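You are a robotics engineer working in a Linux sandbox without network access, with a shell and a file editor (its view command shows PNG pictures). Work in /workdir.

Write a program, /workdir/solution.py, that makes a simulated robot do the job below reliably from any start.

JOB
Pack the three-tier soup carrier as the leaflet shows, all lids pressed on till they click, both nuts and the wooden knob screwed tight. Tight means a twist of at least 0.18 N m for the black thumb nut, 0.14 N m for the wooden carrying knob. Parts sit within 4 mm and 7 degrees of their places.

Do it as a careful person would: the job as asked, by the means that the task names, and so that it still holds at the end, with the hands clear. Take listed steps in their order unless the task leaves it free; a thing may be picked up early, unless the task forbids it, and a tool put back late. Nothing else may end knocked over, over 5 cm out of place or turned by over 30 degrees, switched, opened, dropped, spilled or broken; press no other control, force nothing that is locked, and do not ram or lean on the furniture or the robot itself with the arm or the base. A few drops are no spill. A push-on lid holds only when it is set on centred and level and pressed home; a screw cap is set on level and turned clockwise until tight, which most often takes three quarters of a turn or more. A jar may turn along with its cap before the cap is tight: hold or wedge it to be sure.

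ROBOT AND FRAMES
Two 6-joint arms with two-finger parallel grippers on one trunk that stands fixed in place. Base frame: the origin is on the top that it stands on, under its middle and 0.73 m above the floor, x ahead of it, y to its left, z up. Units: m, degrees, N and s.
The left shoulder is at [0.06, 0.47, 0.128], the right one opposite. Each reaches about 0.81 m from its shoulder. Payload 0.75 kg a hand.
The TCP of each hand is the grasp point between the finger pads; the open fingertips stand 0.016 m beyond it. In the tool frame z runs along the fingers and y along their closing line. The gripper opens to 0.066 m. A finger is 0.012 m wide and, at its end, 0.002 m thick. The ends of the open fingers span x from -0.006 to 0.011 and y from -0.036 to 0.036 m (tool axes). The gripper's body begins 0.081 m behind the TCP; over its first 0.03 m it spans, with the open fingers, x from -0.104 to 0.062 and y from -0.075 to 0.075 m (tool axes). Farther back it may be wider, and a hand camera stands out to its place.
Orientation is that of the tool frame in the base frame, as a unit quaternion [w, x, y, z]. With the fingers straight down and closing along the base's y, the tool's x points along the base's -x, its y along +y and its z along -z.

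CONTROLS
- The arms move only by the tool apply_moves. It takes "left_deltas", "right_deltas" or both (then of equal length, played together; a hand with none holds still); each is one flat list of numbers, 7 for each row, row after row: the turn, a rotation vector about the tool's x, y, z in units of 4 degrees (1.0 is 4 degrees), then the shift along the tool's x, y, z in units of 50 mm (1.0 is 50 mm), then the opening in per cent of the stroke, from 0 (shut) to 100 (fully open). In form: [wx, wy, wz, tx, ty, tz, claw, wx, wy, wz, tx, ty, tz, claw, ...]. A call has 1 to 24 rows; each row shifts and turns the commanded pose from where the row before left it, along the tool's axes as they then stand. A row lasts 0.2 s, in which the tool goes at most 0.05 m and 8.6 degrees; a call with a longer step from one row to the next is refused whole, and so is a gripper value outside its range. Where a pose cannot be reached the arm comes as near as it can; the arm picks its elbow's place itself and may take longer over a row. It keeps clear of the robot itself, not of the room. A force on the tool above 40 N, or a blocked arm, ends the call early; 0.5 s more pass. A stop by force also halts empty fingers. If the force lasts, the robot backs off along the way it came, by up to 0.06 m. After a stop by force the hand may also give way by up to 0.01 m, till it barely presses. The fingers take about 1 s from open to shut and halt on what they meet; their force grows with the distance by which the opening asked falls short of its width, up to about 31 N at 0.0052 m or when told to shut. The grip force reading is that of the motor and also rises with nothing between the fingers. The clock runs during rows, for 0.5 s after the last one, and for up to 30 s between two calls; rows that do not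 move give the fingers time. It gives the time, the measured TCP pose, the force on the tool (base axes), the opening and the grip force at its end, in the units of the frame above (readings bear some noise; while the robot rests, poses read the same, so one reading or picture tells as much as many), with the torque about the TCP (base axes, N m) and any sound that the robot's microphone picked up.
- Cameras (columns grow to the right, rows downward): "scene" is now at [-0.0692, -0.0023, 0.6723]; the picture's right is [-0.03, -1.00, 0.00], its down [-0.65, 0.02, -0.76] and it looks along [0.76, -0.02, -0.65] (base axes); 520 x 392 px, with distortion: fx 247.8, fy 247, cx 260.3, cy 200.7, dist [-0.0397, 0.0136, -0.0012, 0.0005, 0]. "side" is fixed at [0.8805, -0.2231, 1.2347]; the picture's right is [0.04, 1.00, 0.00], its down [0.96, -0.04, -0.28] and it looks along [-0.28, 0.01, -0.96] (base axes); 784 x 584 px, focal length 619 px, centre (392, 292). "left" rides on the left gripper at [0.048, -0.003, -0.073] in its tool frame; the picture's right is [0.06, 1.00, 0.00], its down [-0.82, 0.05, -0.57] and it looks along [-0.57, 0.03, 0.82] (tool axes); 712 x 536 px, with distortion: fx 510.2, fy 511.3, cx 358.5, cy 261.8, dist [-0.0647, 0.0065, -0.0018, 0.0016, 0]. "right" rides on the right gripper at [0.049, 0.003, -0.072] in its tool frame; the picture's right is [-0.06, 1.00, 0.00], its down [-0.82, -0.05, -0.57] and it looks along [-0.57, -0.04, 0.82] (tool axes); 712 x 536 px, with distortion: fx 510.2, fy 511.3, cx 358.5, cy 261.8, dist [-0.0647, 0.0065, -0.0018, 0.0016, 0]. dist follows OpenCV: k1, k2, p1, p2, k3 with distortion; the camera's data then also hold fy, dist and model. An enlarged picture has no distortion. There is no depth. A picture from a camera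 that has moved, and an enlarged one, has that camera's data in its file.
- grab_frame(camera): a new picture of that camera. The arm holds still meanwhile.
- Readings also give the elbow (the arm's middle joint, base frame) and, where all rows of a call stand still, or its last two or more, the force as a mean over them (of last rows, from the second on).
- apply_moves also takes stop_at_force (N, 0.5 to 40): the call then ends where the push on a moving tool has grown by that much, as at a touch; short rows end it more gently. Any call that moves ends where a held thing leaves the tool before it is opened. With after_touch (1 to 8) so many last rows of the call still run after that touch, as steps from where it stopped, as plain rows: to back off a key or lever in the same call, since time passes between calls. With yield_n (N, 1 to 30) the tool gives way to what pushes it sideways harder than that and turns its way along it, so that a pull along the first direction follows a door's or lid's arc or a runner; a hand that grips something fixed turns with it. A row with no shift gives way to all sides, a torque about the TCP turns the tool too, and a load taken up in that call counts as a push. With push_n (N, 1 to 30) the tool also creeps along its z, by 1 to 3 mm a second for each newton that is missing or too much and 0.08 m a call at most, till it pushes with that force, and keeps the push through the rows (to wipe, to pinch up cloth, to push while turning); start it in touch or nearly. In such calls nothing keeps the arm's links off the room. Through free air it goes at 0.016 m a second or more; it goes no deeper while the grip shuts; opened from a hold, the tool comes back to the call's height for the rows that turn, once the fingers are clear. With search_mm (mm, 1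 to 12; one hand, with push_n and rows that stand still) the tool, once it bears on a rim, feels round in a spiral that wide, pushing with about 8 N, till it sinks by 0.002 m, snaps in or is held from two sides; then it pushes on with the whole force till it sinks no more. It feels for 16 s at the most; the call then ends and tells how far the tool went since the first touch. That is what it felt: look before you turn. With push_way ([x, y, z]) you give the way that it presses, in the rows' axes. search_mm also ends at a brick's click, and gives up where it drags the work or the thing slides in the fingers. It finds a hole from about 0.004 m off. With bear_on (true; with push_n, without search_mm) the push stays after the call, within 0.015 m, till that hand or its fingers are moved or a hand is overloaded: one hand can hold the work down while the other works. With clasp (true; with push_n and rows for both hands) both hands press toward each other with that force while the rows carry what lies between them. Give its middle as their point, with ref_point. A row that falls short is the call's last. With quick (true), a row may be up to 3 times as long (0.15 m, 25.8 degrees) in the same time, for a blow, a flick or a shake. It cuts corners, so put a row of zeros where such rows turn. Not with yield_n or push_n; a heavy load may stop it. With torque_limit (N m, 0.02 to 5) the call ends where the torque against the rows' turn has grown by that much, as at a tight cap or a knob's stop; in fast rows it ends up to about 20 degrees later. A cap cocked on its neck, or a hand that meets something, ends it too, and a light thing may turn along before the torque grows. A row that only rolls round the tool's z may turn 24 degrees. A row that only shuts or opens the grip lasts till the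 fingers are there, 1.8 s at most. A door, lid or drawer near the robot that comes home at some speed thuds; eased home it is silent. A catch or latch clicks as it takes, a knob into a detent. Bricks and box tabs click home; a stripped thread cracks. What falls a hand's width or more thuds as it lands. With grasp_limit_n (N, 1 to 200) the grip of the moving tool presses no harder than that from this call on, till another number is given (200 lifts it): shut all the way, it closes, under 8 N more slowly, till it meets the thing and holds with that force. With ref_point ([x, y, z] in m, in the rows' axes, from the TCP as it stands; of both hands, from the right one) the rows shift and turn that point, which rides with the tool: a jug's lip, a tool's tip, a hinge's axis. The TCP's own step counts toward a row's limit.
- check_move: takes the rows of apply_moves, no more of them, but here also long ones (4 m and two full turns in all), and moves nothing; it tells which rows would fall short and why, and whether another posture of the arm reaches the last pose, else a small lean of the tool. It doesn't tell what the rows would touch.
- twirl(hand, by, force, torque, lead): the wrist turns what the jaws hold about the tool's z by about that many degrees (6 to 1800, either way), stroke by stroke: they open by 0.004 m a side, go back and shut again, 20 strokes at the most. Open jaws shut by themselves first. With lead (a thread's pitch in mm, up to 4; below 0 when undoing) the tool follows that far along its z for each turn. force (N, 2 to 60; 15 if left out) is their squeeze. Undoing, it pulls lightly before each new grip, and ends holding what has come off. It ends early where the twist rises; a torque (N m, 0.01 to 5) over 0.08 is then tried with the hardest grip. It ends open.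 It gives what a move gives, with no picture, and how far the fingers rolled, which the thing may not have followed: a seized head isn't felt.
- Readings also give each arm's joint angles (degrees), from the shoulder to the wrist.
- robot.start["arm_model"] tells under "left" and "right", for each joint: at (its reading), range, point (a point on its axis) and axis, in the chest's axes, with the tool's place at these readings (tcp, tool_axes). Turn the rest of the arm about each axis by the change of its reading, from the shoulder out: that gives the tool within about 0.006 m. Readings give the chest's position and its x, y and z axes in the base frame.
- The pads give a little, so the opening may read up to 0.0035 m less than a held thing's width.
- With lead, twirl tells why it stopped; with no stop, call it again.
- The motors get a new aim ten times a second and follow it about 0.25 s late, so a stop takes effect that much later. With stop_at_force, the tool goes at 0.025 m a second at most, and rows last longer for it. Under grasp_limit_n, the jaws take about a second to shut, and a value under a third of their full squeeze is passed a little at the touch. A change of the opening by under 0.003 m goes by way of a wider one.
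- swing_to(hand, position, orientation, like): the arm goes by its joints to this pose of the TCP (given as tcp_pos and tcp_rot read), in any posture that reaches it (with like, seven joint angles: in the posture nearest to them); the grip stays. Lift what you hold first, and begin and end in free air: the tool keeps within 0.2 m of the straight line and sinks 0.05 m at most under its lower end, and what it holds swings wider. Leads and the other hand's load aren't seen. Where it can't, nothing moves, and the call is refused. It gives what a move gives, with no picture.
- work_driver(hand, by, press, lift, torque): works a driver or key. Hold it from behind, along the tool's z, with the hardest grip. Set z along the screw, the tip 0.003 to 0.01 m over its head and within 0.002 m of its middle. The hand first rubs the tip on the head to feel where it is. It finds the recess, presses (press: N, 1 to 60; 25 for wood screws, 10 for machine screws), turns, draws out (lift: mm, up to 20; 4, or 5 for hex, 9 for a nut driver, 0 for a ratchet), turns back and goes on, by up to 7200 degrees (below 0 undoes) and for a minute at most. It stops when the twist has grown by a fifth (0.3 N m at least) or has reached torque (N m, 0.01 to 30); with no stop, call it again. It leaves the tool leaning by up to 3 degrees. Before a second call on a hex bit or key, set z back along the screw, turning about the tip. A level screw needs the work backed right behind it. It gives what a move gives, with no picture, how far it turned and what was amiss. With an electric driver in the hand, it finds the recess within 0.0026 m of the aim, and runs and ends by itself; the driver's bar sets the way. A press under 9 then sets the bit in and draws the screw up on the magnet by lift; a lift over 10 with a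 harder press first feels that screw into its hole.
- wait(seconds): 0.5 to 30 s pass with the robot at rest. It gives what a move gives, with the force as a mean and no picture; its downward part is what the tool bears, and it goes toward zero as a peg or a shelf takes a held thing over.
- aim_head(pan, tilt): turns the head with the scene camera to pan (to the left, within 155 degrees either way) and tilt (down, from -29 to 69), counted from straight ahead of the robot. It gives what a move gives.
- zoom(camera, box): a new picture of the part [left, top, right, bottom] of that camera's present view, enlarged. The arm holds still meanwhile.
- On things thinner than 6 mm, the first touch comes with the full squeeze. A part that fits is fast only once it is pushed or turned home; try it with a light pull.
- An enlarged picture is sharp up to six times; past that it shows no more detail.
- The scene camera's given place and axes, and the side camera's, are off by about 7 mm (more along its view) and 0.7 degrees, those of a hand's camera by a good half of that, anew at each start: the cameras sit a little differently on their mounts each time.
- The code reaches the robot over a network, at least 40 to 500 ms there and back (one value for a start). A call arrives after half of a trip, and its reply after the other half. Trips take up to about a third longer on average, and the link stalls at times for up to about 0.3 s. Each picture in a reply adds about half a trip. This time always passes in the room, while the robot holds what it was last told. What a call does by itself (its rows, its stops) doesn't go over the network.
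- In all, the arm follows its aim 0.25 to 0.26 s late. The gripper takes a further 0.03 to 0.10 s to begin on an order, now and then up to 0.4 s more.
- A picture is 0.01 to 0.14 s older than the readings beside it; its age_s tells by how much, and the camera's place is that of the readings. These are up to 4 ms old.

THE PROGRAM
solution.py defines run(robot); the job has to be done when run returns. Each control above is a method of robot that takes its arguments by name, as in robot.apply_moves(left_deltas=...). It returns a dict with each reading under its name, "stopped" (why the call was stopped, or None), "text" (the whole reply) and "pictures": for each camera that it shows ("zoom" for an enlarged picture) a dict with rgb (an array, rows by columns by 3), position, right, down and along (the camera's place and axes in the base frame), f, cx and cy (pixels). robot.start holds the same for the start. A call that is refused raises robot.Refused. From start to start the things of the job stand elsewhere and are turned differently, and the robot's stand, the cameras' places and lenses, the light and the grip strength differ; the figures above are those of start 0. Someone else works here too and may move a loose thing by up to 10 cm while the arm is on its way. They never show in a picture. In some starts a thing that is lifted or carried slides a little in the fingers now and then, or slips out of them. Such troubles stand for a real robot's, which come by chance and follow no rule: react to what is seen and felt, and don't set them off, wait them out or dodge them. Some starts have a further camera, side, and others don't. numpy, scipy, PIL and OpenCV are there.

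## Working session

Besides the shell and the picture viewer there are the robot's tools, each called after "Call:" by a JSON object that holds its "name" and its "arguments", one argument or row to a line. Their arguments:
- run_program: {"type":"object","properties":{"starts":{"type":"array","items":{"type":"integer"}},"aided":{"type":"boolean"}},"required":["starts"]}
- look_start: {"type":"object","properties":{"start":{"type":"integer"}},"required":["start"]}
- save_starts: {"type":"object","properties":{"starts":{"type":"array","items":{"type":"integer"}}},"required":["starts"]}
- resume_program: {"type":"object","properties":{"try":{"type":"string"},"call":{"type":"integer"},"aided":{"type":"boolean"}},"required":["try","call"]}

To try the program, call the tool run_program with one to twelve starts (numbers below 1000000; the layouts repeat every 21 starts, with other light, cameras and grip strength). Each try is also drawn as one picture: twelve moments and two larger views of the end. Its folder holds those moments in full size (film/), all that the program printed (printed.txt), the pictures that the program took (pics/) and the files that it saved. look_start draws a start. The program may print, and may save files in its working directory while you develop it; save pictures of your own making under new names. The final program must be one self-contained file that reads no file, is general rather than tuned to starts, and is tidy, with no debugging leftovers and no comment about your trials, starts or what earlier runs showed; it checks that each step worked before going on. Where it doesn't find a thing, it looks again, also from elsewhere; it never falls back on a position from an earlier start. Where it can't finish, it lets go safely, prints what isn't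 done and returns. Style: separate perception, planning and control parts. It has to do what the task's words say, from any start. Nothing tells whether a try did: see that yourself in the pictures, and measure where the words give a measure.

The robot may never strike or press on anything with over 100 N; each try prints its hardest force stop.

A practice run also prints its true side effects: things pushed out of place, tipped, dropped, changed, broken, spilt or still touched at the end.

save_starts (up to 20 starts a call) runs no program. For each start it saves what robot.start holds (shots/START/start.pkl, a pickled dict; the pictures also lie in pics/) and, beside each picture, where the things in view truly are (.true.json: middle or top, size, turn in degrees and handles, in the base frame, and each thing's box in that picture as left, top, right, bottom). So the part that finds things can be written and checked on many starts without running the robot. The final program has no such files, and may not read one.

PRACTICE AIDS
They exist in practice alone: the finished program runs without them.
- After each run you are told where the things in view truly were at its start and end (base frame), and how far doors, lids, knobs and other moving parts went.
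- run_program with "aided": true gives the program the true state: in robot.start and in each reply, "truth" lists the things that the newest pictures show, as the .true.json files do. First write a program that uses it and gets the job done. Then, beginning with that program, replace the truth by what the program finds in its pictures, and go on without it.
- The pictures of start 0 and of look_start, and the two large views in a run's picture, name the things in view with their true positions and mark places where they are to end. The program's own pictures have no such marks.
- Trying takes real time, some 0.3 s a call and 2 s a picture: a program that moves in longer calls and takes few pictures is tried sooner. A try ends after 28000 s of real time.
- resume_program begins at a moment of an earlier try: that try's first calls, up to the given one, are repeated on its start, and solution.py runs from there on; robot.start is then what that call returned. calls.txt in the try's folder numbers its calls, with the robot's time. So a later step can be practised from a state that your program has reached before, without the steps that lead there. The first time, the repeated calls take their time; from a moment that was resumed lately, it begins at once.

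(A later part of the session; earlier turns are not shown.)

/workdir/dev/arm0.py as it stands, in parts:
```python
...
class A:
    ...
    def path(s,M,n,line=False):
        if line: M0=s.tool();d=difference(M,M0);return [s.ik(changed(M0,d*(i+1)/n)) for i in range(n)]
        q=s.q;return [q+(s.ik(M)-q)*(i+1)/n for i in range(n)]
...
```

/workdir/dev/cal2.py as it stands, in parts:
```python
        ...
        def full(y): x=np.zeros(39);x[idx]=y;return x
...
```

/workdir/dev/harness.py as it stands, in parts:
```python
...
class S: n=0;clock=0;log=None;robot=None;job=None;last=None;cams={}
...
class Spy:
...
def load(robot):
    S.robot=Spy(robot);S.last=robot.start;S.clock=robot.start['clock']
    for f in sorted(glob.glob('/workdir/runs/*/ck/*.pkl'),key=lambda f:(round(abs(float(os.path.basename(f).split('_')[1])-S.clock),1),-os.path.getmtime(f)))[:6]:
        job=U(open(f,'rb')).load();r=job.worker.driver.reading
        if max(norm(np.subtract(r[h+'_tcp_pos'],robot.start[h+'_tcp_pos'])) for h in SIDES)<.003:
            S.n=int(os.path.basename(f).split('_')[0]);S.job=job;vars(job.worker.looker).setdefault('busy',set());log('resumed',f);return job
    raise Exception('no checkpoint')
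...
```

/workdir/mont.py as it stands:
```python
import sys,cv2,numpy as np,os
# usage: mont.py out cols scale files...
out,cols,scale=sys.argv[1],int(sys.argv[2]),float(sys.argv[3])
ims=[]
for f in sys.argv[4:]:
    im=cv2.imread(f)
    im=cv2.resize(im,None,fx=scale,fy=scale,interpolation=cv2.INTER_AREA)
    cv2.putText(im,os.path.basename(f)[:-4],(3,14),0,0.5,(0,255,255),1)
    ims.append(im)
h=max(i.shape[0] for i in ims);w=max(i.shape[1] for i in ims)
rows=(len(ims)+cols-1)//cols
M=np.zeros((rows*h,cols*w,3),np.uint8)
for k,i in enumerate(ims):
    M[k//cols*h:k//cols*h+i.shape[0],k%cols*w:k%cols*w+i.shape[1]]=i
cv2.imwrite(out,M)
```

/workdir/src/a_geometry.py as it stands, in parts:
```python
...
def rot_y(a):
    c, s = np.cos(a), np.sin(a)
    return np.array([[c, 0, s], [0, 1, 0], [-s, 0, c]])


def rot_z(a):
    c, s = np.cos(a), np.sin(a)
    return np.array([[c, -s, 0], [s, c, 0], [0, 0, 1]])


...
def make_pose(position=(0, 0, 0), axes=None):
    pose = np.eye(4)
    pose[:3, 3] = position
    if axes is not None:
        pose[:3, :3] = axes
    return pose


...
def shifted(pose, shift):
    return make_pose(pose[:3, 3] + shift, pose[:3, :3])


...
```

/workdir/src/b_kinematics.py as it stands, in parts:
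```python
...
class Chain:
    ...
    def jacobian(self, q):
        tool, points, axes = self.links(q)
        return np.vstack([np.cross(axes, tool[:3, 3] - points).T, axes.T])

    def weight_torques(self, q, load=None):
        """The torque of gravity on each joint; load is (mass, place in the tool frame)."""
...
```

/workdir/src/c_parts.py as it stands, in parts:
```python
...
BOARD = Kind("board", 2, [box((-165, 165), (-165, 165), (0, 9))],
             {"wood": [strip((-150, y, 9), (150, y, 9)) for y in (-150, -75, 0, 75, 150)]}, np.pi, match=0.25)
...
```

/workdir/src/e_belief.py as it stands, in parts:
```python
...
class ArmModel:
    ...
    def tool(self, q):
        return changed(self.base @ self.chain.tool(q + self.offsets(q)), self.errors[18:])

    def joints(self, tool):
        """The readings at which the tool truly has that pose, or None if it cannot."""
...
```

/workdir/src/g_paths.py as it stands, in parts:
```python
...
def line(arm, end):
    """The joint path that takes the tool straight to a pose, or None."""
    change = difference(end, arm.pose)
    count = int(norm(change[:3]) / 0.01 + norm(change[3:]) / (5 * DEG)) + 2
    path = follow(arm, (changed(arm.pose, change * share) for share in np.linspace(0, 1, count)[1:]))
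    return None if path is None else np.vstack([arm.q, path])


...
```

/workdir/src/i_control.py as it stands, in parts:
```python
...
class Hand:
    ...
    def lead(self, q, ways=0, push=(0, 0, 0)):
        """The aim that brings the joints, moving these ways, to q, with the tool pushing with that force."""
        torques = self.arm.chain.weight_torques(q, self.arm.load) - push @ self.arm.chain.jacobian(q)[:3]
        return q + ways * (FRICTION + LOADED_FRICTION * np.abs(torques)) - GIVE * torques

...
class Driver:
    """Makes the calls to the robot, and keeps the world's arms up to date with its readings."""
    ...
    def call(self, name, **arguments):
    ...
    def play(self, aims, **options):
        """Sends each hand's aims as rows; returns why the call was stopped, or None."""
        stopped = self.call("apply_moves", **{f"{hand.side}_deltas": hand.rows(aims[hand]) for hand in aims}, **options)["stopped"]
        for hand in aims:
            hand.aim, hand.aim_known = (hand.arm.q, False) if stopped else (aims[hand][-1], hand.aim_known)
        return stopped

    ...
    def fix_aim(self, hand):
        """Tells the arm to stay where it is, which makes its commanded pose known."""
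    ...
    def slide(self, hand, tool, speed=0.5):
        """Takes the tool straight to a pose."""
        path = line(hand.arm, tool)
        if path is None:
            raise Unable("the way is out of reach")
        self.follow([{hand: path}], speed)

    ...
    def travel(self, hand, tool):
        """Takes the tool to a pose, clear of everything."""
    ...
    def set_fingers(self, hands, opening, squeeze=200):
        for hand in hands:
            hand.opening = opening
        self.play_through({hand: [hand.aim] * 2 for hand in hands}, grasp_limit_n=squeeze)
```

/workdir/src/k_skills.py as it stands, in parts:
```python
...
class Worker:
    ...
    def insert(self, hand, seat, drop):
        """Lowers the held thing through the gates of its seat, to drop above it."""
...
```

```bash
cd /workdir; W=420 ./lg | grep -v 'see .* ok'
```

```text
141 289s resumed /workdir/runs/021_start3/ck/141_289.0_carried.pkl
141 289s MOVE pot lid right pitch 20 at [-0.9 0.0 20.7] cost 0.3/2.9 [635.4 -278.6 9.1] tilt 0 -> [536.0 -184.9 26.1] SEAT
147 298s     settle 2 [2.1 1.7 -0.7] -> [0.7 1.1 0.6]
152 305s     settle 3 [1.4 1.1 0.6] -> [-0.6 -0.1 -2.0]
153 306s     fingers [47.1]
169 324s     settle 6 [1.7 0.8 -3.4] -> [0.7 -0.7 -0.6]
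169 324s HOVER [0.6 -0.7 14.9 -0.0 -0.1 0.0]
170 334s TEXT apply_moves ['the right tool went since the first touch: [-0.0063, 0.0256, -0.042]', 'stopped in row 2 (right hand): it sank and bears again, or is held from two sides; the commanded pose is now the measured one']
170 334s F [-5.6 -2.7 -0.6]
171 334s     see right pot lid BAD q0.04 v0.34 s0.5 [-0.2 0.0 0.5 0.4 -0.2 0.0] +1 pot q0.05 v0.70 s2
172 334s     see scene pot lid BAD q0.13 v0.41 s0.4 [0.2 -0.1 -0.8 0.1 -0.1 -0.0] +2 roll q0.54 v1.00 s5 pot lid q0.19 v0.30 s1
173 334s     see left pot lid BAD q0.14 v0.58 s1.4 [0.1 -0.7 1.4 1.2 0.0 0.2] +1 pot lid q0.71 v1.00 s6 roll q0.32 v0.51 s2
174 334s     see right pot lid BAD q0.25 v0.32 s1.8 [-3.3 2.0 3.5 -5.9 -0.4 -0.8] +1 pot q0.04 v0.69 s1
175 334s     see scene pot lid BAD q0.00 v0.00 s0.0 [0.1 -6.0 11.9 1.3 1.3 0.5] +2 roll q0.54 v1.00 s6 pot lid q0.22 v0.30 s2
176 334s     see left pot lid BAD q0.22 v0.51 s1.0 [-1.0 -3.7 4.6 -1.5 -0.2 -0.3] +1 pot lid q0.68 v1.00 s6 roll q0.34 v0.51 s2
176 334s AFTER [-1.0 30.8 -30.2 3.1 -2.4 0.0]
182 342s     see scene pot lid BAD q0.11 v0.72 s1.3 [1.0 -1.1 -0.2 -0.6 1.2 -1.2] +2 pot lid q0.33 v0.91 s4 pot q0.04 v0.75 s2 roll q0.51 v1.00 s6
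183 342s     see left pot lid BAD q0.07 v0.86 s0.7 [0.1 -1.9 0.3 -0.1 -0.4 0.6] +2 pot lid q0.72 v1.00 s6 pot q0.09 v0.87 s1 roll q0.40 v0.76 s3
183 342s UNABLE the pot is not where it was ['exp', 'let_go', 'inspect', 'check_standing']
183 342s ob)
                                               ~~~~~~~~~~~~~~~~~~~~~^^^^^
  File "solution.py", line 29, in exp
    search(w,hand,seat,20);w.let_go(hand,end,hand.held.pose,pot);seat.part.seated=True;log('END',rel(seat.part,seat))
                           ~~~~~~~~^^^^^^^^^^^^^^^^^^^^^^^^^^^^^
  File "/workdir/runs/022_start3/src/k_skills.py", line 150, in let_go
    self.inspect(hand, thing, end.tool, sigmas(1.5, 1, 1.5, 1.5), True)
    ~~~~~~~~~~~~^^^^^^^^^^^^^^^^^^^^^^^^^^^^^^^^^^^^^^^^^^^^^^^^^^^^^^^
  File "/workdir/runs/022_start3/src/k_skills.py", line 54, in inspect
    self.check_standing(hand, thing, spread, all_eyes)
    ~~~~~~~~~~~~~~~~~~~^^^^^^^^^^^^^^^^^^^^^^^^^^^^^^^
  File "/workdir/runs/022_start3/src/k_skills.py", line 47, in check_standing
    raise Unable(f"the {next(iter(self.looker.strays)).name} is not where it was")
g_paths.Unable: the pot is not where it was
```

```bash
cd /workdir; o=runs/022_start3; ls $o/pics | grep png | tail -5; python mont.py /tmp/m.jpg 3 0.85 $(ls $o/pics/*.png | tail -3); python - <<'EOF'
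import pickle,numpy as np
np.set_printoptions(precision=2,suppress=True,linewidth=200,sign=' ',floatmode='fixed')
f=open('/workdir/runs/022_start3/servo.pkl','rb');R=[]
while 1:
    try:R.append(pickle.load(f))
    except EOFError:break
G=np.radians([0.2, 0.125, 0.12, 0.7, 0.9, 1.5])
for r in R:
    if 'settle' in r['who']:
        goal=r['aims'][-1]+G*r['tau'];print(r['n'],np.degrees(r['q0']-goal),np.degrees(r['aims'][0]-r['aims'][-1]),np.degrees(r['q']-goal),r['tau'][1:3])
EOF
```

```text
203_zoom.png
204_zoom.png
209_right.png
210_zoom.png
211_zoom.png
146 [ 0.05  0.20 -0.12  0.15 -0.69  0.04] [ 0.00 -0.98  0.46  0.00  0.19  0.00] [ 0.07  0.17 -0.53  0.09 -0.00  0.15] [ 10.36   4.53]
147 [ 0.07  0.17 -0.53  0.09  0.00  0.15] [-0.11 -1.06  0.72  0.00  0.00  0.00] [ 0.07  0.06 -0.18  0.01 -0.08  0.16] [ 10.35   4.52]
150 [ 0.04  0.22 -0.49  0.06  0.08 -0.27] [-0.11 -0.98  0.46  0.00  0.00  0.19] [-0.11  0.19 -0.42  0.32 -0.24 -0.22] [ 10.39   4.48]
151 [-0.11  0.19 -0.42  0.32 -0.24 -0.22] [ 0.11 -1.07  0.66 -0.21  0.19  0.00] [-0.10  0.18 -0.42  0.27 -0.11 -0.21] [ 10.39   4.48]
152 [-0.10  0.18 -0.42  0.27 -0.11 -0.21] [ 0.17 -1.16  0.88 -0.34  0.24  0.00] [-0.08  0.06  0.26  0.33 -0.21 -0.17] [ 10.37   4.46]
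164 [-0.08  0.44 -0.01  0.34 -0.63 -0.35] [ 0.11 -0.91  0.00 -0.21  0.19  0.19] [-0.05  0.22 -0.05  0.41 -0.29 -0.23] [ 9.48  4.43]
165 [-0.05  0.22 -0.05  0.41 -0.29 -0.23] [ 0.14 -1.02  0.45 -0.41  0.33  0.31] [ 0.02  0.07  0.13 -0.20 -0.42  0.06] [ 9.46  4.43]
166 [ 0.02  0.07  0.13 -0.19 -0.42  0.06] [ 0.00 -1.05 -0.45  0.21  0.54  0.00] [-0.00  0.06 -0.46  0.19  0.04 -0.33] [ 9.48  4.44]
167 [-0.00  0.06 -0.46  0.19  0.04 -0.33] [ 0.00 -1.08  0.39 -0.31  0.00  0.27] [-0.05  0.05 -0.23  0.04 -0.26 -0.13] [ 9.47  4.44]
168 [-0.05  0.05 -0.23  0.04 -0.25 -0.14] [ 0.13 -1.11  0.50  0.00  0.52  0.00] [ 0.06  0.06 -0.14  0.10 -0.10 -0.08] [ 9.47  4.43]
169 [ 0.06  0.06 -0.14  0.10 -0.10 -0.08] [-0.11 -1.14  0.57 -0.33  0.57  0.00] [-0.09  0.03  0.08  0.02 -0.19 -0.21] [ 9.46  4.43]
```

View /tmp/m.jpg

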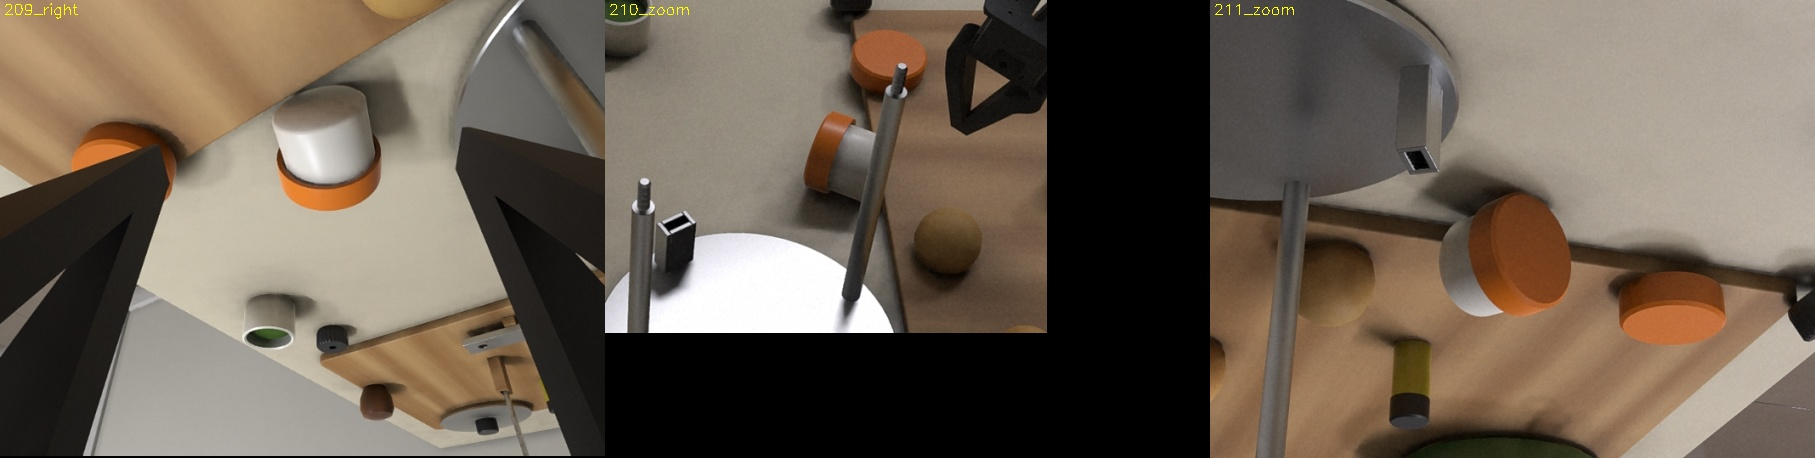

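```bash
cd /workdir
cat > solution.py <<'EOF'
import sys;sys.path.insert(0,'/workdir/dev')
from harness import *
def run(robot):
    S.robot=Spy(robot);d=Driver(S.robot);h=[h for h in d.hands.values() if h.side=='right'][0];C=h.arm.chain
    d.fix_aim(h);T=make_pose([.40,-.14,.27],rot_z(.8)@rot_y(np.pi-.25));d.slide(h,shifted(h.arm.pose,UP*.06));d.travel(h,T)
    q0=C.joints(T);A=h.lead(q0);out=[]
    def swing(aim):
        t=C.tool(aim);d.call('swing_to',hand='right',position=t[:3,3].tolist(),orientation=np.roll(Rotation.from_matrix(t[:3,:3]).as_quat(),1).tolist(),like=list(d.reading['right_joint angles']));h.aim=aim
    def note(m):
        t=S.clock;r=d.call('wait',seconds=1.5);out.append((m,h.aim,h.arm.q,C.jacobian(h.arm.q).T@np.r_[r['right_ft_force'],r['right_ft_torque']],C.weight_torques(h.arm.q),C.jacobian(h.arm.q),t,r['text']))
    dq=np.array([.5,1.5,1.2,1,1,1])*DEG
    for m,f in dict(swing=swing,rows=lambda a:d.play({h:[a,a]}),quick=lambda a:d.play({h:[a,a]},quick=True),saf=lambda a:d.play({h:[a,a]},stop_at_force=39),tiny=lambda a:d.play({h:[a-1e-5,a,a]})).items():
        for i in range(8):
            f(A+dq);f(A);note(m)
    pickle.dump(out,open('out.pkl','wb'))
EOF
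```

```text
(no output)
```

Call:
{"name": "run_program", "arguments": {
  "starts": [3]
}}

```text
start 3: the program ran to its end; ended at 182 s after 125 calls; force stops 0; side effects: none; picture: runs/023_start3/film.png
truly, at the start (base frame, m): carrier frame middle [0.51, -0.05, 0.093], turned 90.0 degrees; blue tin middle [0.385, -0.475, 0.034], turned 102.0 degrees; green tin middle [0.634, -0.449, 0.034], turned -107.0 degrees; red soup tin middle [0.347, 0.279, 0.032], turned 175.0 degrees; mini roll middle [0.34, -0.316, 0.015], turned 170.0 degrees; mini roll middle [0.381, -0.181, 0.024], turned 131.0 degrees; mini roll middle [0.431, -0.33, 0.024], turned -81.0 degrees; mini roll middle [0.474, -0.205, 0.024], turned 90.0 degrees; chutney pot middle [0.54, -0.18, 0.024], turned 34.0 degrees; oil phial middle [0.387, -0.118, 0.019], turned -29.0 degrees; chutney pot middle [0.674, -0.018, 0.015], turned -67.0 degrees; oil phial middle [0.509, 0.281, 0.028], turned 9.0 degrees; carrier yoke middle [0.466, 0.113, 0.026], turned -179.0 degrees; carrier spoon middle [0.541, 0.19, 0.083], turned 91.0 degrees; chutney lid middle [0.64, -0.273, 0.017], turned 90.0 degrees; chutney lid middle [0.633, -0.192, 0.017], turned 78.0 degrees
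truly, at the end (base frame, m): carrier frame middle [0.51, -0.05, 0.093], turned 90.0 degrees; blue tin middle [0.385, -0.475, 0.034], turned 102.0 degrees; green tin middle [0.634, -0.449, 0.034], turned -107.0 degrees; red soup tin middle [0.347, 0.279, 0.032], turned 175.0 degrees; mini roll middle [0.34, -0.316, 0.015], turned 170.0 degrees; mini roll middle [0.381, -0.181, 0.024], turned 131.0 degrees; mini roll middle [0.431, -0.33, 0.024], turned -81.0 degrees; mini roll middle [0.474, -0.205, 0.024], turned 90.0 degrees; chutney pot middle [0.54, -0.18, 0.024], turned 34.0 degrees; oil phial middle [0.387, -0.118, 0.019], turned -29.0 degrees; chutney pot middle [0.674, -0.018, 0.015], turned -67.0 degrees; oil phial middle [0.509, 0.281, 0.028], turned 9.0 degrees; carrier yoke middle [0.466, 0.113, 0.026], turned -179.0 degrees; carrier spoon middle [0.541, 0.19, 0.083], turned 91.0 degrees; chutney lid middle [0.64, -0.273, 0.017], turned 90.0 degrees; chutney lid middle [0.633, -0.192, 0.017], turned 78.0 degrees
```

```bash
cd /workdir; python - <<'EOF'
import pickle,numpy as np,glob
np.set_printoptions(precision=2,suppress=True,linewidth=200,sign=' ',floatmode='fixed')
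O=pickle.load(open(sorted(glob.glob('/workdir/runs/*_start3/out.pkl'))[-1],'rb'))
G=np.radians([0.2, 0.125, 0.12, 0.7, 0.9, 1.5])
print([l for l in O[0][-1].split('\n') if 'right' in l or 'mean' in l])
for m in dict.fromkeys(o[0] for o in O):
    R=[o for o in O if o[0]==m];lag=np.degrees([o[1]-o[2] for o in R]);tq=np.array([o[3] for o in R])
    print(m,'lag',lag.mean(0),'sd',lag.std(0),'tq',tq.mean(0),'sd',tq.std(0),'dt',np.diff([o[6] for o in R]).mean())
EOF
```

```text
['left_mean force: [-1.98, 3.31, -2.78]', 'right_tcp_pos: [0.3996, -0.1382, 0.2638]', 'right_tcp_rot: [0.107, -0.387, 0.914, 0.048]', 'right_ft_force: [1.4, 1.9, -3.0]', 'right_mean force: [1.15, 1.17, -2.77]', 'right_ft_torque: [-0.02, 0.19, 0.02]', 'right_opening: 0.0659', 'right_gripper_force: 0.1', 'right_joint angles: [44.1, 14.7, 0.0, 64.8, 0.7, 87.1, -1.8]', 'right_elbow: [0.1562, -0.3769, 0.403]']
swing lag [-0.15 -1.66 -0.68 -0.07 -0.20 -0.03] sd [ 0.07  0.07  0.09  0.12  0.16  0.12] tq [ 0.13  1.49  0.20  0.12 -0.55  0.01] sd [ 0.20  0.40  0.49  0.10  0.27  0.01] dt 3.728571428571428
rows lag [-0.23 -1.68 -0.66 -0.13 -0.21 -0.16] sd [ 0.19  0.33  0.48  0.07  0.25  0.26] tq [ 0.11  1.34  0.34  0.12 -0.36  0.02] sd [ 0.20  0.33  0.73  0.09  0.46  0.02] dt 4.071428571428571
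quick lag [ 0.05 -1.37 -0.98 -0.19 -0.14  0.15] sd [ 0.16  0.12  0.12  0.12  0.22  0.17] tq [-0.07  1.21 -0.30  0.05 -0.83  0.01] sd [ 0.19  0.47  0.95  0.09  0.59  0.02] dt 4.1000000000000005
saf lag [-0.09 -1.49 -1.00 -0.15 -0.06 -0.04] sd [ 0.10  0.19  0.20  0.14  0.26  0.16] tq [-0.11  1.29 -0.06  0.03 -0.66  0.02] sd [ 0.20  0.42  0.71  0.08  0.40  0.02] dt 5.4142857142857155
tiny lag [-0.16 -1.20 -1.44 -0.07  0.21 -0.01] sd [ 0.19  0.14  0.48  0.11  0.30  0.12] tq [ 0.07  1.19  0.18  0.08 -0.41  0.00] sd [ 0.24  0.42  0.82  0.12  0.54  0.02] dt 4.471428571428573
```

```bash
cd /workdir; python - <<'EOF'
import pickle,numpy as np,glob
np.set_printoptions(precision=2,suppress=True,linewidth=200,sign=' ',floatmode='fixed')
O=pickle.load(open(sorted(glob.glob('/workdir/runs/*_start3/out.pkl'))[-1],'rb'))
G=np.radians([0.2, 0.125, 0.12, 0.7, 0.9, 1.5]);q0=np.mean([o[2] for o in O[:8]],0)
for o in O[:16]+O[32:]:
    print(o[0][:4],np.degrees(o[1]-o[2]),(o[5]@(o[2]-q0))[:3]*1e3,o[3][:5])
EOF
```

```text
swin [-0.11 -1.67 -0.53 -0.20 -0.45 -0.04] [-0.37 -0.28  0.54] [ 0.20  1.89  0.85  0.19 -0.16]
swin [-0.32 -1.79 -0.60  0.14 -0.36 -0.07] [-0.48  0.45 -0.78] [ 0.46  1.23 -0.22  0.28 -0.72]
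swin [-0.13 -1.64 -0.87 -0.10 -0.11  0.16] [-0.09 -0.21 -0.92] [ 0.40  1.44  0.22  0.24 -0.47]
swin [-0.10 -1.65 -0.66  0.08 -0.08 -0.25] [ 0.99 -0.44  0.29] [-0.10  1.35 -0.54  0.01 -1.07]
swin [-0.09 -1.56 -0.74 -0.22  0.02 -0.03] [ 0.27  0.23  0.67] [-0.05  2.03  0.90 -0.00 -0.34]
swin [-0.16 -1.65 -0.63 -0.11 -0.35  0.01] [-0.41 -0.17  0.28] [-0.02  0.80 -0.00  0.04 -0.32]
swin [-0.15 -1.62 -0.71 -0.15 -0.04  0.11] [ 0.15  0.41  0.34] [-0.02  1.23 -0.16  0.06 -0.73]
swin [-0.19 -1.71 -0.67 -0.01 -0.25 -0.15] [-0.06 -0.01 -0.41] [ 0.17  1.96  0.52  0.14 -0.54]
rows [ 0.14 -1.47 -1.02 -0.04 -0.05  0.16] [ 1.18 -2.36 -0.32] [ 0.33  0.82 -0.60  0.22 -0.85]
rows [-0.06 -1.36 -0.67 -0.11 -0.37  0.04] [-0.45 -1.35  2.38] [ 0.20  1.62  1.05  0.16 -0.05]
rows [-0.06 -1.38 -1.02 -0.20 -0.08  0.08] [-0.52 -1.03  0.35] [-0.05  1.66  0.84  0.04 -0.13]
rows [-0.29 -1.34 -1.21 -0.20  0.12 -0.07] [-1.79  0.44 -0.30] [-0.22  1.40  0.34 -0.02 -0.35]
rows [-0.46 -1.76 -1.11 -0.07 -0.03 -0.66] [-1.97  1.64 -3.26] [ 0.24  1.50  0.19  0.17 -0.55]
rows [-0.39 -1.80 -0.20 -0.04 -0.33 -0.38] [-0.51  2.04  1.63] [-0.17  1.27  1.21 -0.02  0.42]
rows [-0.38 -2.24  0.16 -0.25 -0.73 -0.35] [-0.58  2.89 -0.25] [ 0.24  1.66  0.68  0.16 -0.18]
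rows [-0.31 -2.10 -0.23 -0.10 -0.23 -0.11] [ 0.49  2.41 -0.96] [ 0.27  0.80 -0.98  0.21 -1.17]
tiny [-0.06 -1.34 -0.66  0.03 -0.11  0.01] [ 0.48 -1.13  2.87] [ 0.11  0.51 -1.20 -0.03 -1.31]
tiny [-0.21 -1.36 -1.10 -0.18 -0.14 -0.07] [-1.69 -0.46  0.01] [-0.43  1.46  0.81 -0.12  0.01]
tiny [-0.26 -1.33 -1.44 -0.15  0.12 -0.05] [-1.90 -0.31 -1.53] [ 0.23  1.66  0.44  0.16 -0.43]
tiny [-0.47 -1.21 -2.03  0.07  0.61 -0.19] [-2.66  0.28 -3.66] [ 0.37  1.51  0.49  0.22 -0.35]
tiny [-0.38 -0.91 -2.03 -0.03  0.61 -0.09] [-2.89 -0.43 -1.21] [ 0.21  1.49  0.40  0.16 -0.38]
tiny [-0.09 -1.11 -1.61 -0.13  0.36 -0.05] [-0.98 -1.43 -0.49] [ 0.13  1.03  0.07  0.14 -0.35]
tiny [ 0.05 -1.11 -1.75  0.05  0.40  0.13] [ 0.10 -2.88 -1.35] [ 0.10  0.55 -0.97  0.13 -1.01]
tiny [ 0.11 -1.21 -0.88 -0.24 -0.13  0.23] [ 0.15 -2.04  2.57] [-0.17  1.30  1.40 -0.06  0.56]
```

```bash
cd /workdir
cat > solution.py <<'EOF'
import sys;sys.path.insert(0,'/workdir/dev')
from harness import *
def run(robot):
  S.robot=Spy(robot);d=Driver(S.robot);out=[];rng=np.random.default_rng(1)
  for h,pos in [(h,p) for h in d.hands.values() for p in ([[.40,-.14,.22],[.35,-.33,.2]] if h.side=='right' else [[.42,.16,.24]])]:
    C=h.arm.chain;s=h.side
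    d.fix_aim(h);T=make_pose(pos,rot_z(-.7*np.sign(pos[1]))@rot_y(np.pi-.2));d.slide(h,shifted(h.arm.pose,UP*.04));d.travel(h,shifted(T,.02*UP))
    q0=C.joints(shifted(T,.02*UP))
    def note(m):
        r=d.reading;out.append(dict(m=m,s=s,pos=pos,aim=h.aim,q=h.arm.q,F=np.r_[r.get(s+'_mean force',r[s+'_ft_force']),r[s+'_ft_torque']],tau=C.weight_torques(h.arm.q),J=C.jacobian(h.arm.q),t=S.clock))
    def swing(aim,m):
        t=C.tool(aim);d.call('swing_to',hand=s,position=t[:3,3].tolist(),orientation=np.roll(Rotation.from_matrix(t[:3,:3]).as_quat(),1).tolist(),like=list(d.reading[s+'_joint angles']));h.aim=aim;note(m)
    note('start')
    for i in range(30):
        goal=q0+rng.normal(size=6)*[.15,.2,.3,.4,.4,.5]*DEG*(1+3*(i%5==0))
        swing(h.lead(goal,np.sign(goal-h.arm.q)*rng.uniform(.7,1.3,6)),'kick')
        if i%3==0: d.call('wait',seconds=.5);note('wait')
        if i%3==1: swing(h.lead(h.arm.q),'relax')
        if i%6==1: d.set_fingers([h],rng.uniform(.02,.06));note('fing');d.call('wait',seconds=2);note('rest')
  pickle.dump(out,open('out.pkl','wb'))
EOF
```

```text
(no output)
```

Call:
{"name": "run_program", "arguments": {
  "starts": [0,3,5]
}}

```text
start 0: the program ran to its end; ended at 254 s after 192 calls; force stops 0; side effects: none; picture: runs/024_start0/film.png
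truly, at the start (base frame, m): carrier frame middle [0.51, -0.05, 0.093], turned 90.0 degrees; blue tin middle [0.445, -0.41, 0.034], turned 90.0 degrees; green tin middle [0.63, -0.45, 0.034], turned -112.0 degrees; red soup tin middle [0.372, 0.348, 0.034], turned -65.0 degrees; mini roll middle [0.371, -0.11, 0.015], turned -133.0 degrees; mini roll middle [0.441, -0.202, 0.024], turned 17.0 degrees; mini roll middle [0.715, -0.258, 0.015], turned 21.0 degrees; mini roll middle [0.326, -0.276, 0.015], turned 127.0 degrees; chutney pot middle [0.582, -0.276, 0.024], turned -179.0 degrees; oil phial middle [0.667, 0.199, 0.028], turned 148.0 degrees; chutney pot middle [0.555, -0.204, 0.024], turned 90.0 degrees; oil phial middle [0.505, 0.239, 0.028], turned 171.0 degrees; carrier yoke middle [0.467, 0.143, 0.026], turned 180.0 degrees; carrier spoon middle [0.544, 0.217, 0.083], turned 90.0 degrees; chutney lid middle [0.664, -0.118, 0.008], turned 25.0 degrees; chutney lid middle [0.64, -0.203, 0.017], turned 90.0 degrees
truly, at the end (base frame, m): carrier frame middle [0.51, -0.05, 0.093], turned 90.0 degrees; blue tin middle [0.445, -0.41, 0.034], turned 90.0 degrees; green tin middle [0.63, -0.45, 0.034], turned -112.0 degrees; red soup tin middle [0.372, 0.348, 0.034], turned -65.0 degrees; mini roll middle [0.371, -0.11, 0.015], turned -133.0 degrees; mini roll middle [0.441, -0.202, 0.024], turned 17.0 degrees; mini roll middle [0.715, -0.258, 0.015], turned 21.0 degrees; mini roll middle [0.326, -0.276, 0.015], turned 127.0 degrees; chutney pot middle [0.582, -0.276, 0.024], turned -179.0 degrees; oil phial middle [0.667, 0.199, 0.028], turned 148.0 degrees; chutney pot middle [0.555, -0.204, 0.024], turned 90.0 degrees; oil phial middle [0.505,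 0.239, 0.028], turned 171.0 degrees; carrier yoke middle [0.467, 0.143, 0.026], turned 180.0 degrees; carrier spoon middle [0.544, 0.217, 0.083], turned 90.0 degrees; chutney lid middle [0.664, -0.118, 0.008], turned 25.0 degrees; chutney lid middle [0.64, -0.203, 0.017], turned 90.0 degrees

start 3: the program ran to its end; ended at 207 s after 191 calls; force stops 0; side effects: none; picture: runs/024_start3/film.png
truly, at the start (base frame, m): carrier frame middle [0.51, -0.05, 0.093], turned 90.0 degrees; blue tin middle [0.385, -0.475, 0.034], turned 102.0 degrees; green tin middle [0.634, -0.449, 0.034], turned -107.0 degrees; red soup tin middle [0.347, 0.279, 0.032], turned 175.0 degrees; mini roll middle [0.34, -0.316, 0.015], turned 170.0 degrees; mini roll middle [0.381, -0.181, 0.024], turned 131.0 degrees; mini roll middle [0.431, -0.33, 0.024], turned -81.0 degrees; mini roll middle [0.474, -0.205, 0.024], turned 90.0 degrees; chutney pot middle [0.54, -0.18, 0.024], turned 34.0 degrees; oil phial middle [0.387, -0.118, 0.019], turned -29.0 degrees; chutney pot middle [0.674, -0.018, 0.015], turned -67.0 degrees; oil phial middle [0.509, 0.281, 0.028], turned 9.0 degrees; carrier yoke middle [0.466, 0.113, 0.026], turned -179.0 degrees; carrier spoon middle [0.541, 0.19, 0.083], turned 91.0 degrees; chutney lid middle [0.64, -0.273, 0.017], turned 90.0 degrees; chutney lid middle [0.633, -0.192, 0.017], turned 78.0 degrees
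truly, at the end (base frame, m): carrier frame middle [0.51, -0.05, 0.093], turned 90.0 degrees; blue tin middle [0.385, -0.475, 0.034], turned 102.0 degrees; green tin middle [0.634, -0.449, 0.034], turned -107.0 degrees; red soup tin middle [0.347, 0.279, 0.032], turned 175.0 degrees; mini roll middle [0.34, -0.316, 0.015], turned 170.0 degrees; mini roll middle [0.381, -0.181, 0.024], turned 131.0 degrees; mini roll middle [0.431, -0.33, 0.024], turned -81.0 degrees; mini roll middle [0.474, -0.205, 0.024], turned 90.0 degrees; chutney pot middle [0.54, -0.18, 0.024], turned 34.0 degrees; oil phial middle [0.387, -0.118, 0.019], turned -29.0 degrees; chutney pot middle [0.674, -0.018, 0.015], turned -67.0 degrees; oil phial middle [0.509, 0.281, 0.028], turned 9.0 degrees; carrier yoke middle [0.466, 0.113, 0.026], turned -179.0 degrees; carrier spoon middle [0.541, 0.19, 0.083], turned 91.0 degrees; chutney lid middle [0.64, -0.273, 0.017], turned 90.0 degrees; chutney lid middle [0.633, -0.192, 0.017], turned 78.0 degrees

start 5: the program ran to its end; ended at 210 s after 191 calls; force stops 0; side effects: none; picture: runs/024_start5/film.png
truly, at the start (base frame, m): carrier frame middle [0.472, -0.006, 0.093], turned 88.0 degrees; blue tin middle [0.35, -0.396, 0.034], turned -92.0 degrees; green tin middle [0.557, -0.438, 0.034], turned -9.0 degrees; red soup tin middle [0.383, 0.415, 0.034], turned -174.0 degrees; mini roll middle [0.626, -0.308, 0.024], turned 174.0 degrees; mini roll middle [0.416, -0.214, 0.024], turned -81.0 degrees; mini roll middle [0.186, -0.228, 0.015], turned 136.0 degrees; mini roll middle [0.335, -0.068, 0.015], turned 92.0 degrees; chutney pot middle [0.534, -0.227, 0.024], turned 170.0 degrees; oil phial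 middle [0.335, 0.02, 0.019], turned -87.0 degrees; chutney pot middle [0.619, -0.015, 0.015], turned 167.0 degrees; oil phial middle [0.404, 0.208, 0.028], turned 32.0 degrees; carrier yoke middle [0.415, 0.155, 0.026], turned 180.0 degrees; carrier spoon middle [0.492, 0.23, 0.083], turned 90.0 degrees; chutney lid middle [0.636, -0.086, 0.008], turned -161.0 degrees; chutney lid middle [0.559, -0.143, 0.017], turned -100.0 degrees
truly, at the end (base frame, m): carrier frame middle [0.472, -0.006, 0.093], turned 88.0 degrees; blue tin middle [0.35, -0.396, 0.034], turned -92.0 degrees; green tin middle [0.557, -0.438, 0.034], turned -9.0 degrees; red soup tin middle [0.383, 0.415, 0.034], turned -174.0 degrees; mini roll middle [0.626, -0.308, 0.024], turned 174.0 degrees; mini roll middle [0.416, -0.214, 0.024], turned -81.0 degrees; mini roll middle [0.186, -0.228, 0.015], turned 136.0 degrees; mini roll middle [0.335, -0.068, 0.015], turned 92.0 degrees; chutney pot middle [0.534, -0.227, 0.024], turned 170.0 degrees; oil phial middle [0.335, 0.02, 0.019], turned -87.0 degrees; chutney pot middle [0.619, -0.015, 0.015], turned 167.0 degrees; oil phial middle [0.404, 0.208, 0.028], turned 32.0 degrees; carrier yoke middle [0.415, 0.155, 0.026], turned 180.0 degrees; carrier spoon middle [0.492, 0.23, 0.083], turned 90.0 degrees; chutney lid middle [0.636, -0.086, 0.008], turned -161.0 degrees; chutney lid middle [0.559, -0.143, 0.017], turned -100.0 degrees
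```

```bash
cd /workdir; cat > dev/sw.py <<'EOF'
import pickle,numpy as np,glob,cv2
np.set_printoptions(precision=2,suppress=True,linewidth=200,sign=' ',floatmode='fixed')
G=np.radians([0.2, 0.125, 0.12, 0.7, 0.9, 1.5])
im=np.full((900,1800,3),255,np.uint8)
for row,f in enumerate(sorted(glob.glob('/workdir/runs/024_*/out.pkl'))):
    O=pickle.load(open(f,'rb'));print(f)
    for c,pos in enumerate(dict.fromkeys(tuple(o['pos']) for o in O)):
        P=[(a,b) for a,b in zip(O,O[1:]) if tuple(b['pos'])==pos and b['m']=='kick']
        x=np.degrees([b['aim']+G*b['tau']-a['q'] for a,b in P]);y=np.degrees([b['q']-a['q'] for a,b in P]);lag=x-y
        up=np.array([np.median(lag[y[:,j]>.12,j]) for j in range(6)]);dn=np.array([np.median(lag[y[:,j]<-.12,j]) for j in range(6)])
        sd=np.std(y-(x-np.clip(x,dn,up)),0)
        print(P[0][1]['s'][0],P[0][1]['tau'][1:3],'bias',(up+dn)/2,'band',(up-dn)/2,'sd',sd)
        for j in range(6):
            cv2.line(im,(j*300,row*300+150),(j*300+290,row*300+150),(200,200,200));cv2.line(im,(j*300+150,row*300),(j*300+150,row*300+290),(200,200,200))
            k=[200,70,100,120,120,120][j]
            for a,b in zip(x[:,j],y[:,j]):
                if abs(a*k)<148: cv2.circle(im,(int(j*300+150+a*k),int(row*300+150-b*k)),2,[(255,0,0),(0,150,0),(0,0,255)][c],-1)
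    for m in ('kick','wait','relax','fing','rest'):
        D=np.array([np.r_[(b['J']@(b['q']-a['q']))[:3]*1e3,b['t']-a['t']] for a,b in zip(O,O[1:]) if b['m']==m]);print('  ',m,np.sqrt((D**2).mean(0)),end='')
    print()
cv2.imwrite('/tmp/m.png',im)
EOF
python dev/sw.py
```

```text
/workdir/runs/024_start0/out.pkl
l [ 7.76  4.45] bias [-0.02 -0.08  0.13  0.01  0.02  0.03] band [ 0.15  0.76  0.38  0.19  0.16  0.19] sd [ 0.07  0.11  0.16  0.14  0.18  0.13]
r [ 7.64  4.50] bias [ 0.02 -0.07  0.06 -0.09  0.15  0.12] band [ 0.08  0.73  0.28  0.15  0.22  0.20] sd [ 0.08  0.13  0.19  0.12  0.18  0.14]
r [ 4.07  4.53] bias [-0.00 -0.05  0.05 -0.02  0.09  0.04] band [ 0.07  0.45  0.36  0.23  0.23  0.14] sd [ 0.10  0.10  0.13  0.13  0.14  0.18]
   kick [ 5.46  4.66  7.72  1.04]   wait [ 0.33  0.39  0.76  1.32]   relax [ 0.48  0.36  1.07  1.01]   fing [ 0.46  0.41  0.27  1.42]   rest [ 0.15  0.10  0.30  2.84]
/workdir/runs/024_start3/out.pkl
l [ 7.77  4.45] bias [ 0.01 -0.10  0.13 -0.01  0.06 -0.00] band [ 0.13  0.76  0.48  0.09  0.19  0.13] sd [ 0.07  0.13  0.21  0.14  0.22  0.18]
r [ 7.63  4.50] bias [-0.03 -0.08  0.14  0.01  0.03  0.04] band [ 0.13  0.74  0.35  0.12  0.21  0.20] sd [ 0.06  0.11  0.19  0.14  0.16  0.12]
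r [ 4.09  4.52] bias [ 0.02 -0.07  0.07 -0.04  0.11  0.12] band [ 0.10  0.49  0.38  0.14  0.15  0.19] sd [ 0.08  0.09  0.10  0.13  0.12  0.19]
   kick [ 5.62  4.96  7.89  0.83]   wait [ 0.35  0.30  0.86  1.09]   relax [ 0.45  0.56  0.91  0.81]   fing [ 0.28  0.39  0.60  1.21]   rest [ 0.12  0.07  0.27  2.57]
/workdir/runs/024_start5/out.pkl
l [ 7.81  4.44] bias [-0.01 -0.05  0.03  0.02  0.13 -0.02] band [ 0.14  0.75  0.35  0.16  0.21  0.15] sd [ 0.08  0.09  0.20  0.15  0.19  0.14]
r [ 7.66  4.50] bias [ 0.01 -0.07  0.08  0.04  0.12  0.02] band [ 0.11  0.72  0.36  0.17  0.08  0.13] sd [ 0.07  0.10  0.15  0.11  0.18  0.14]
r [ 4.07  4.52] bias [ 0.01 -0.05  0.08  0.06  0.08  0.02] band [ 0.15  0.49  0.40  0.18  0.18  0.16] sd [ 0.08  0.09  0.10  0.14  0.14  0.15]
   kick [ 5.66  4.63  7.74  0.84]   wait [ 0.44  0.33  0.53  1.09]   relax [ 0.39  0.39  1.00  0.81]   fing [ 0.34  0.31  0.32  1.33]   rest [ 0.11  0.10  0.28  2.58]
```

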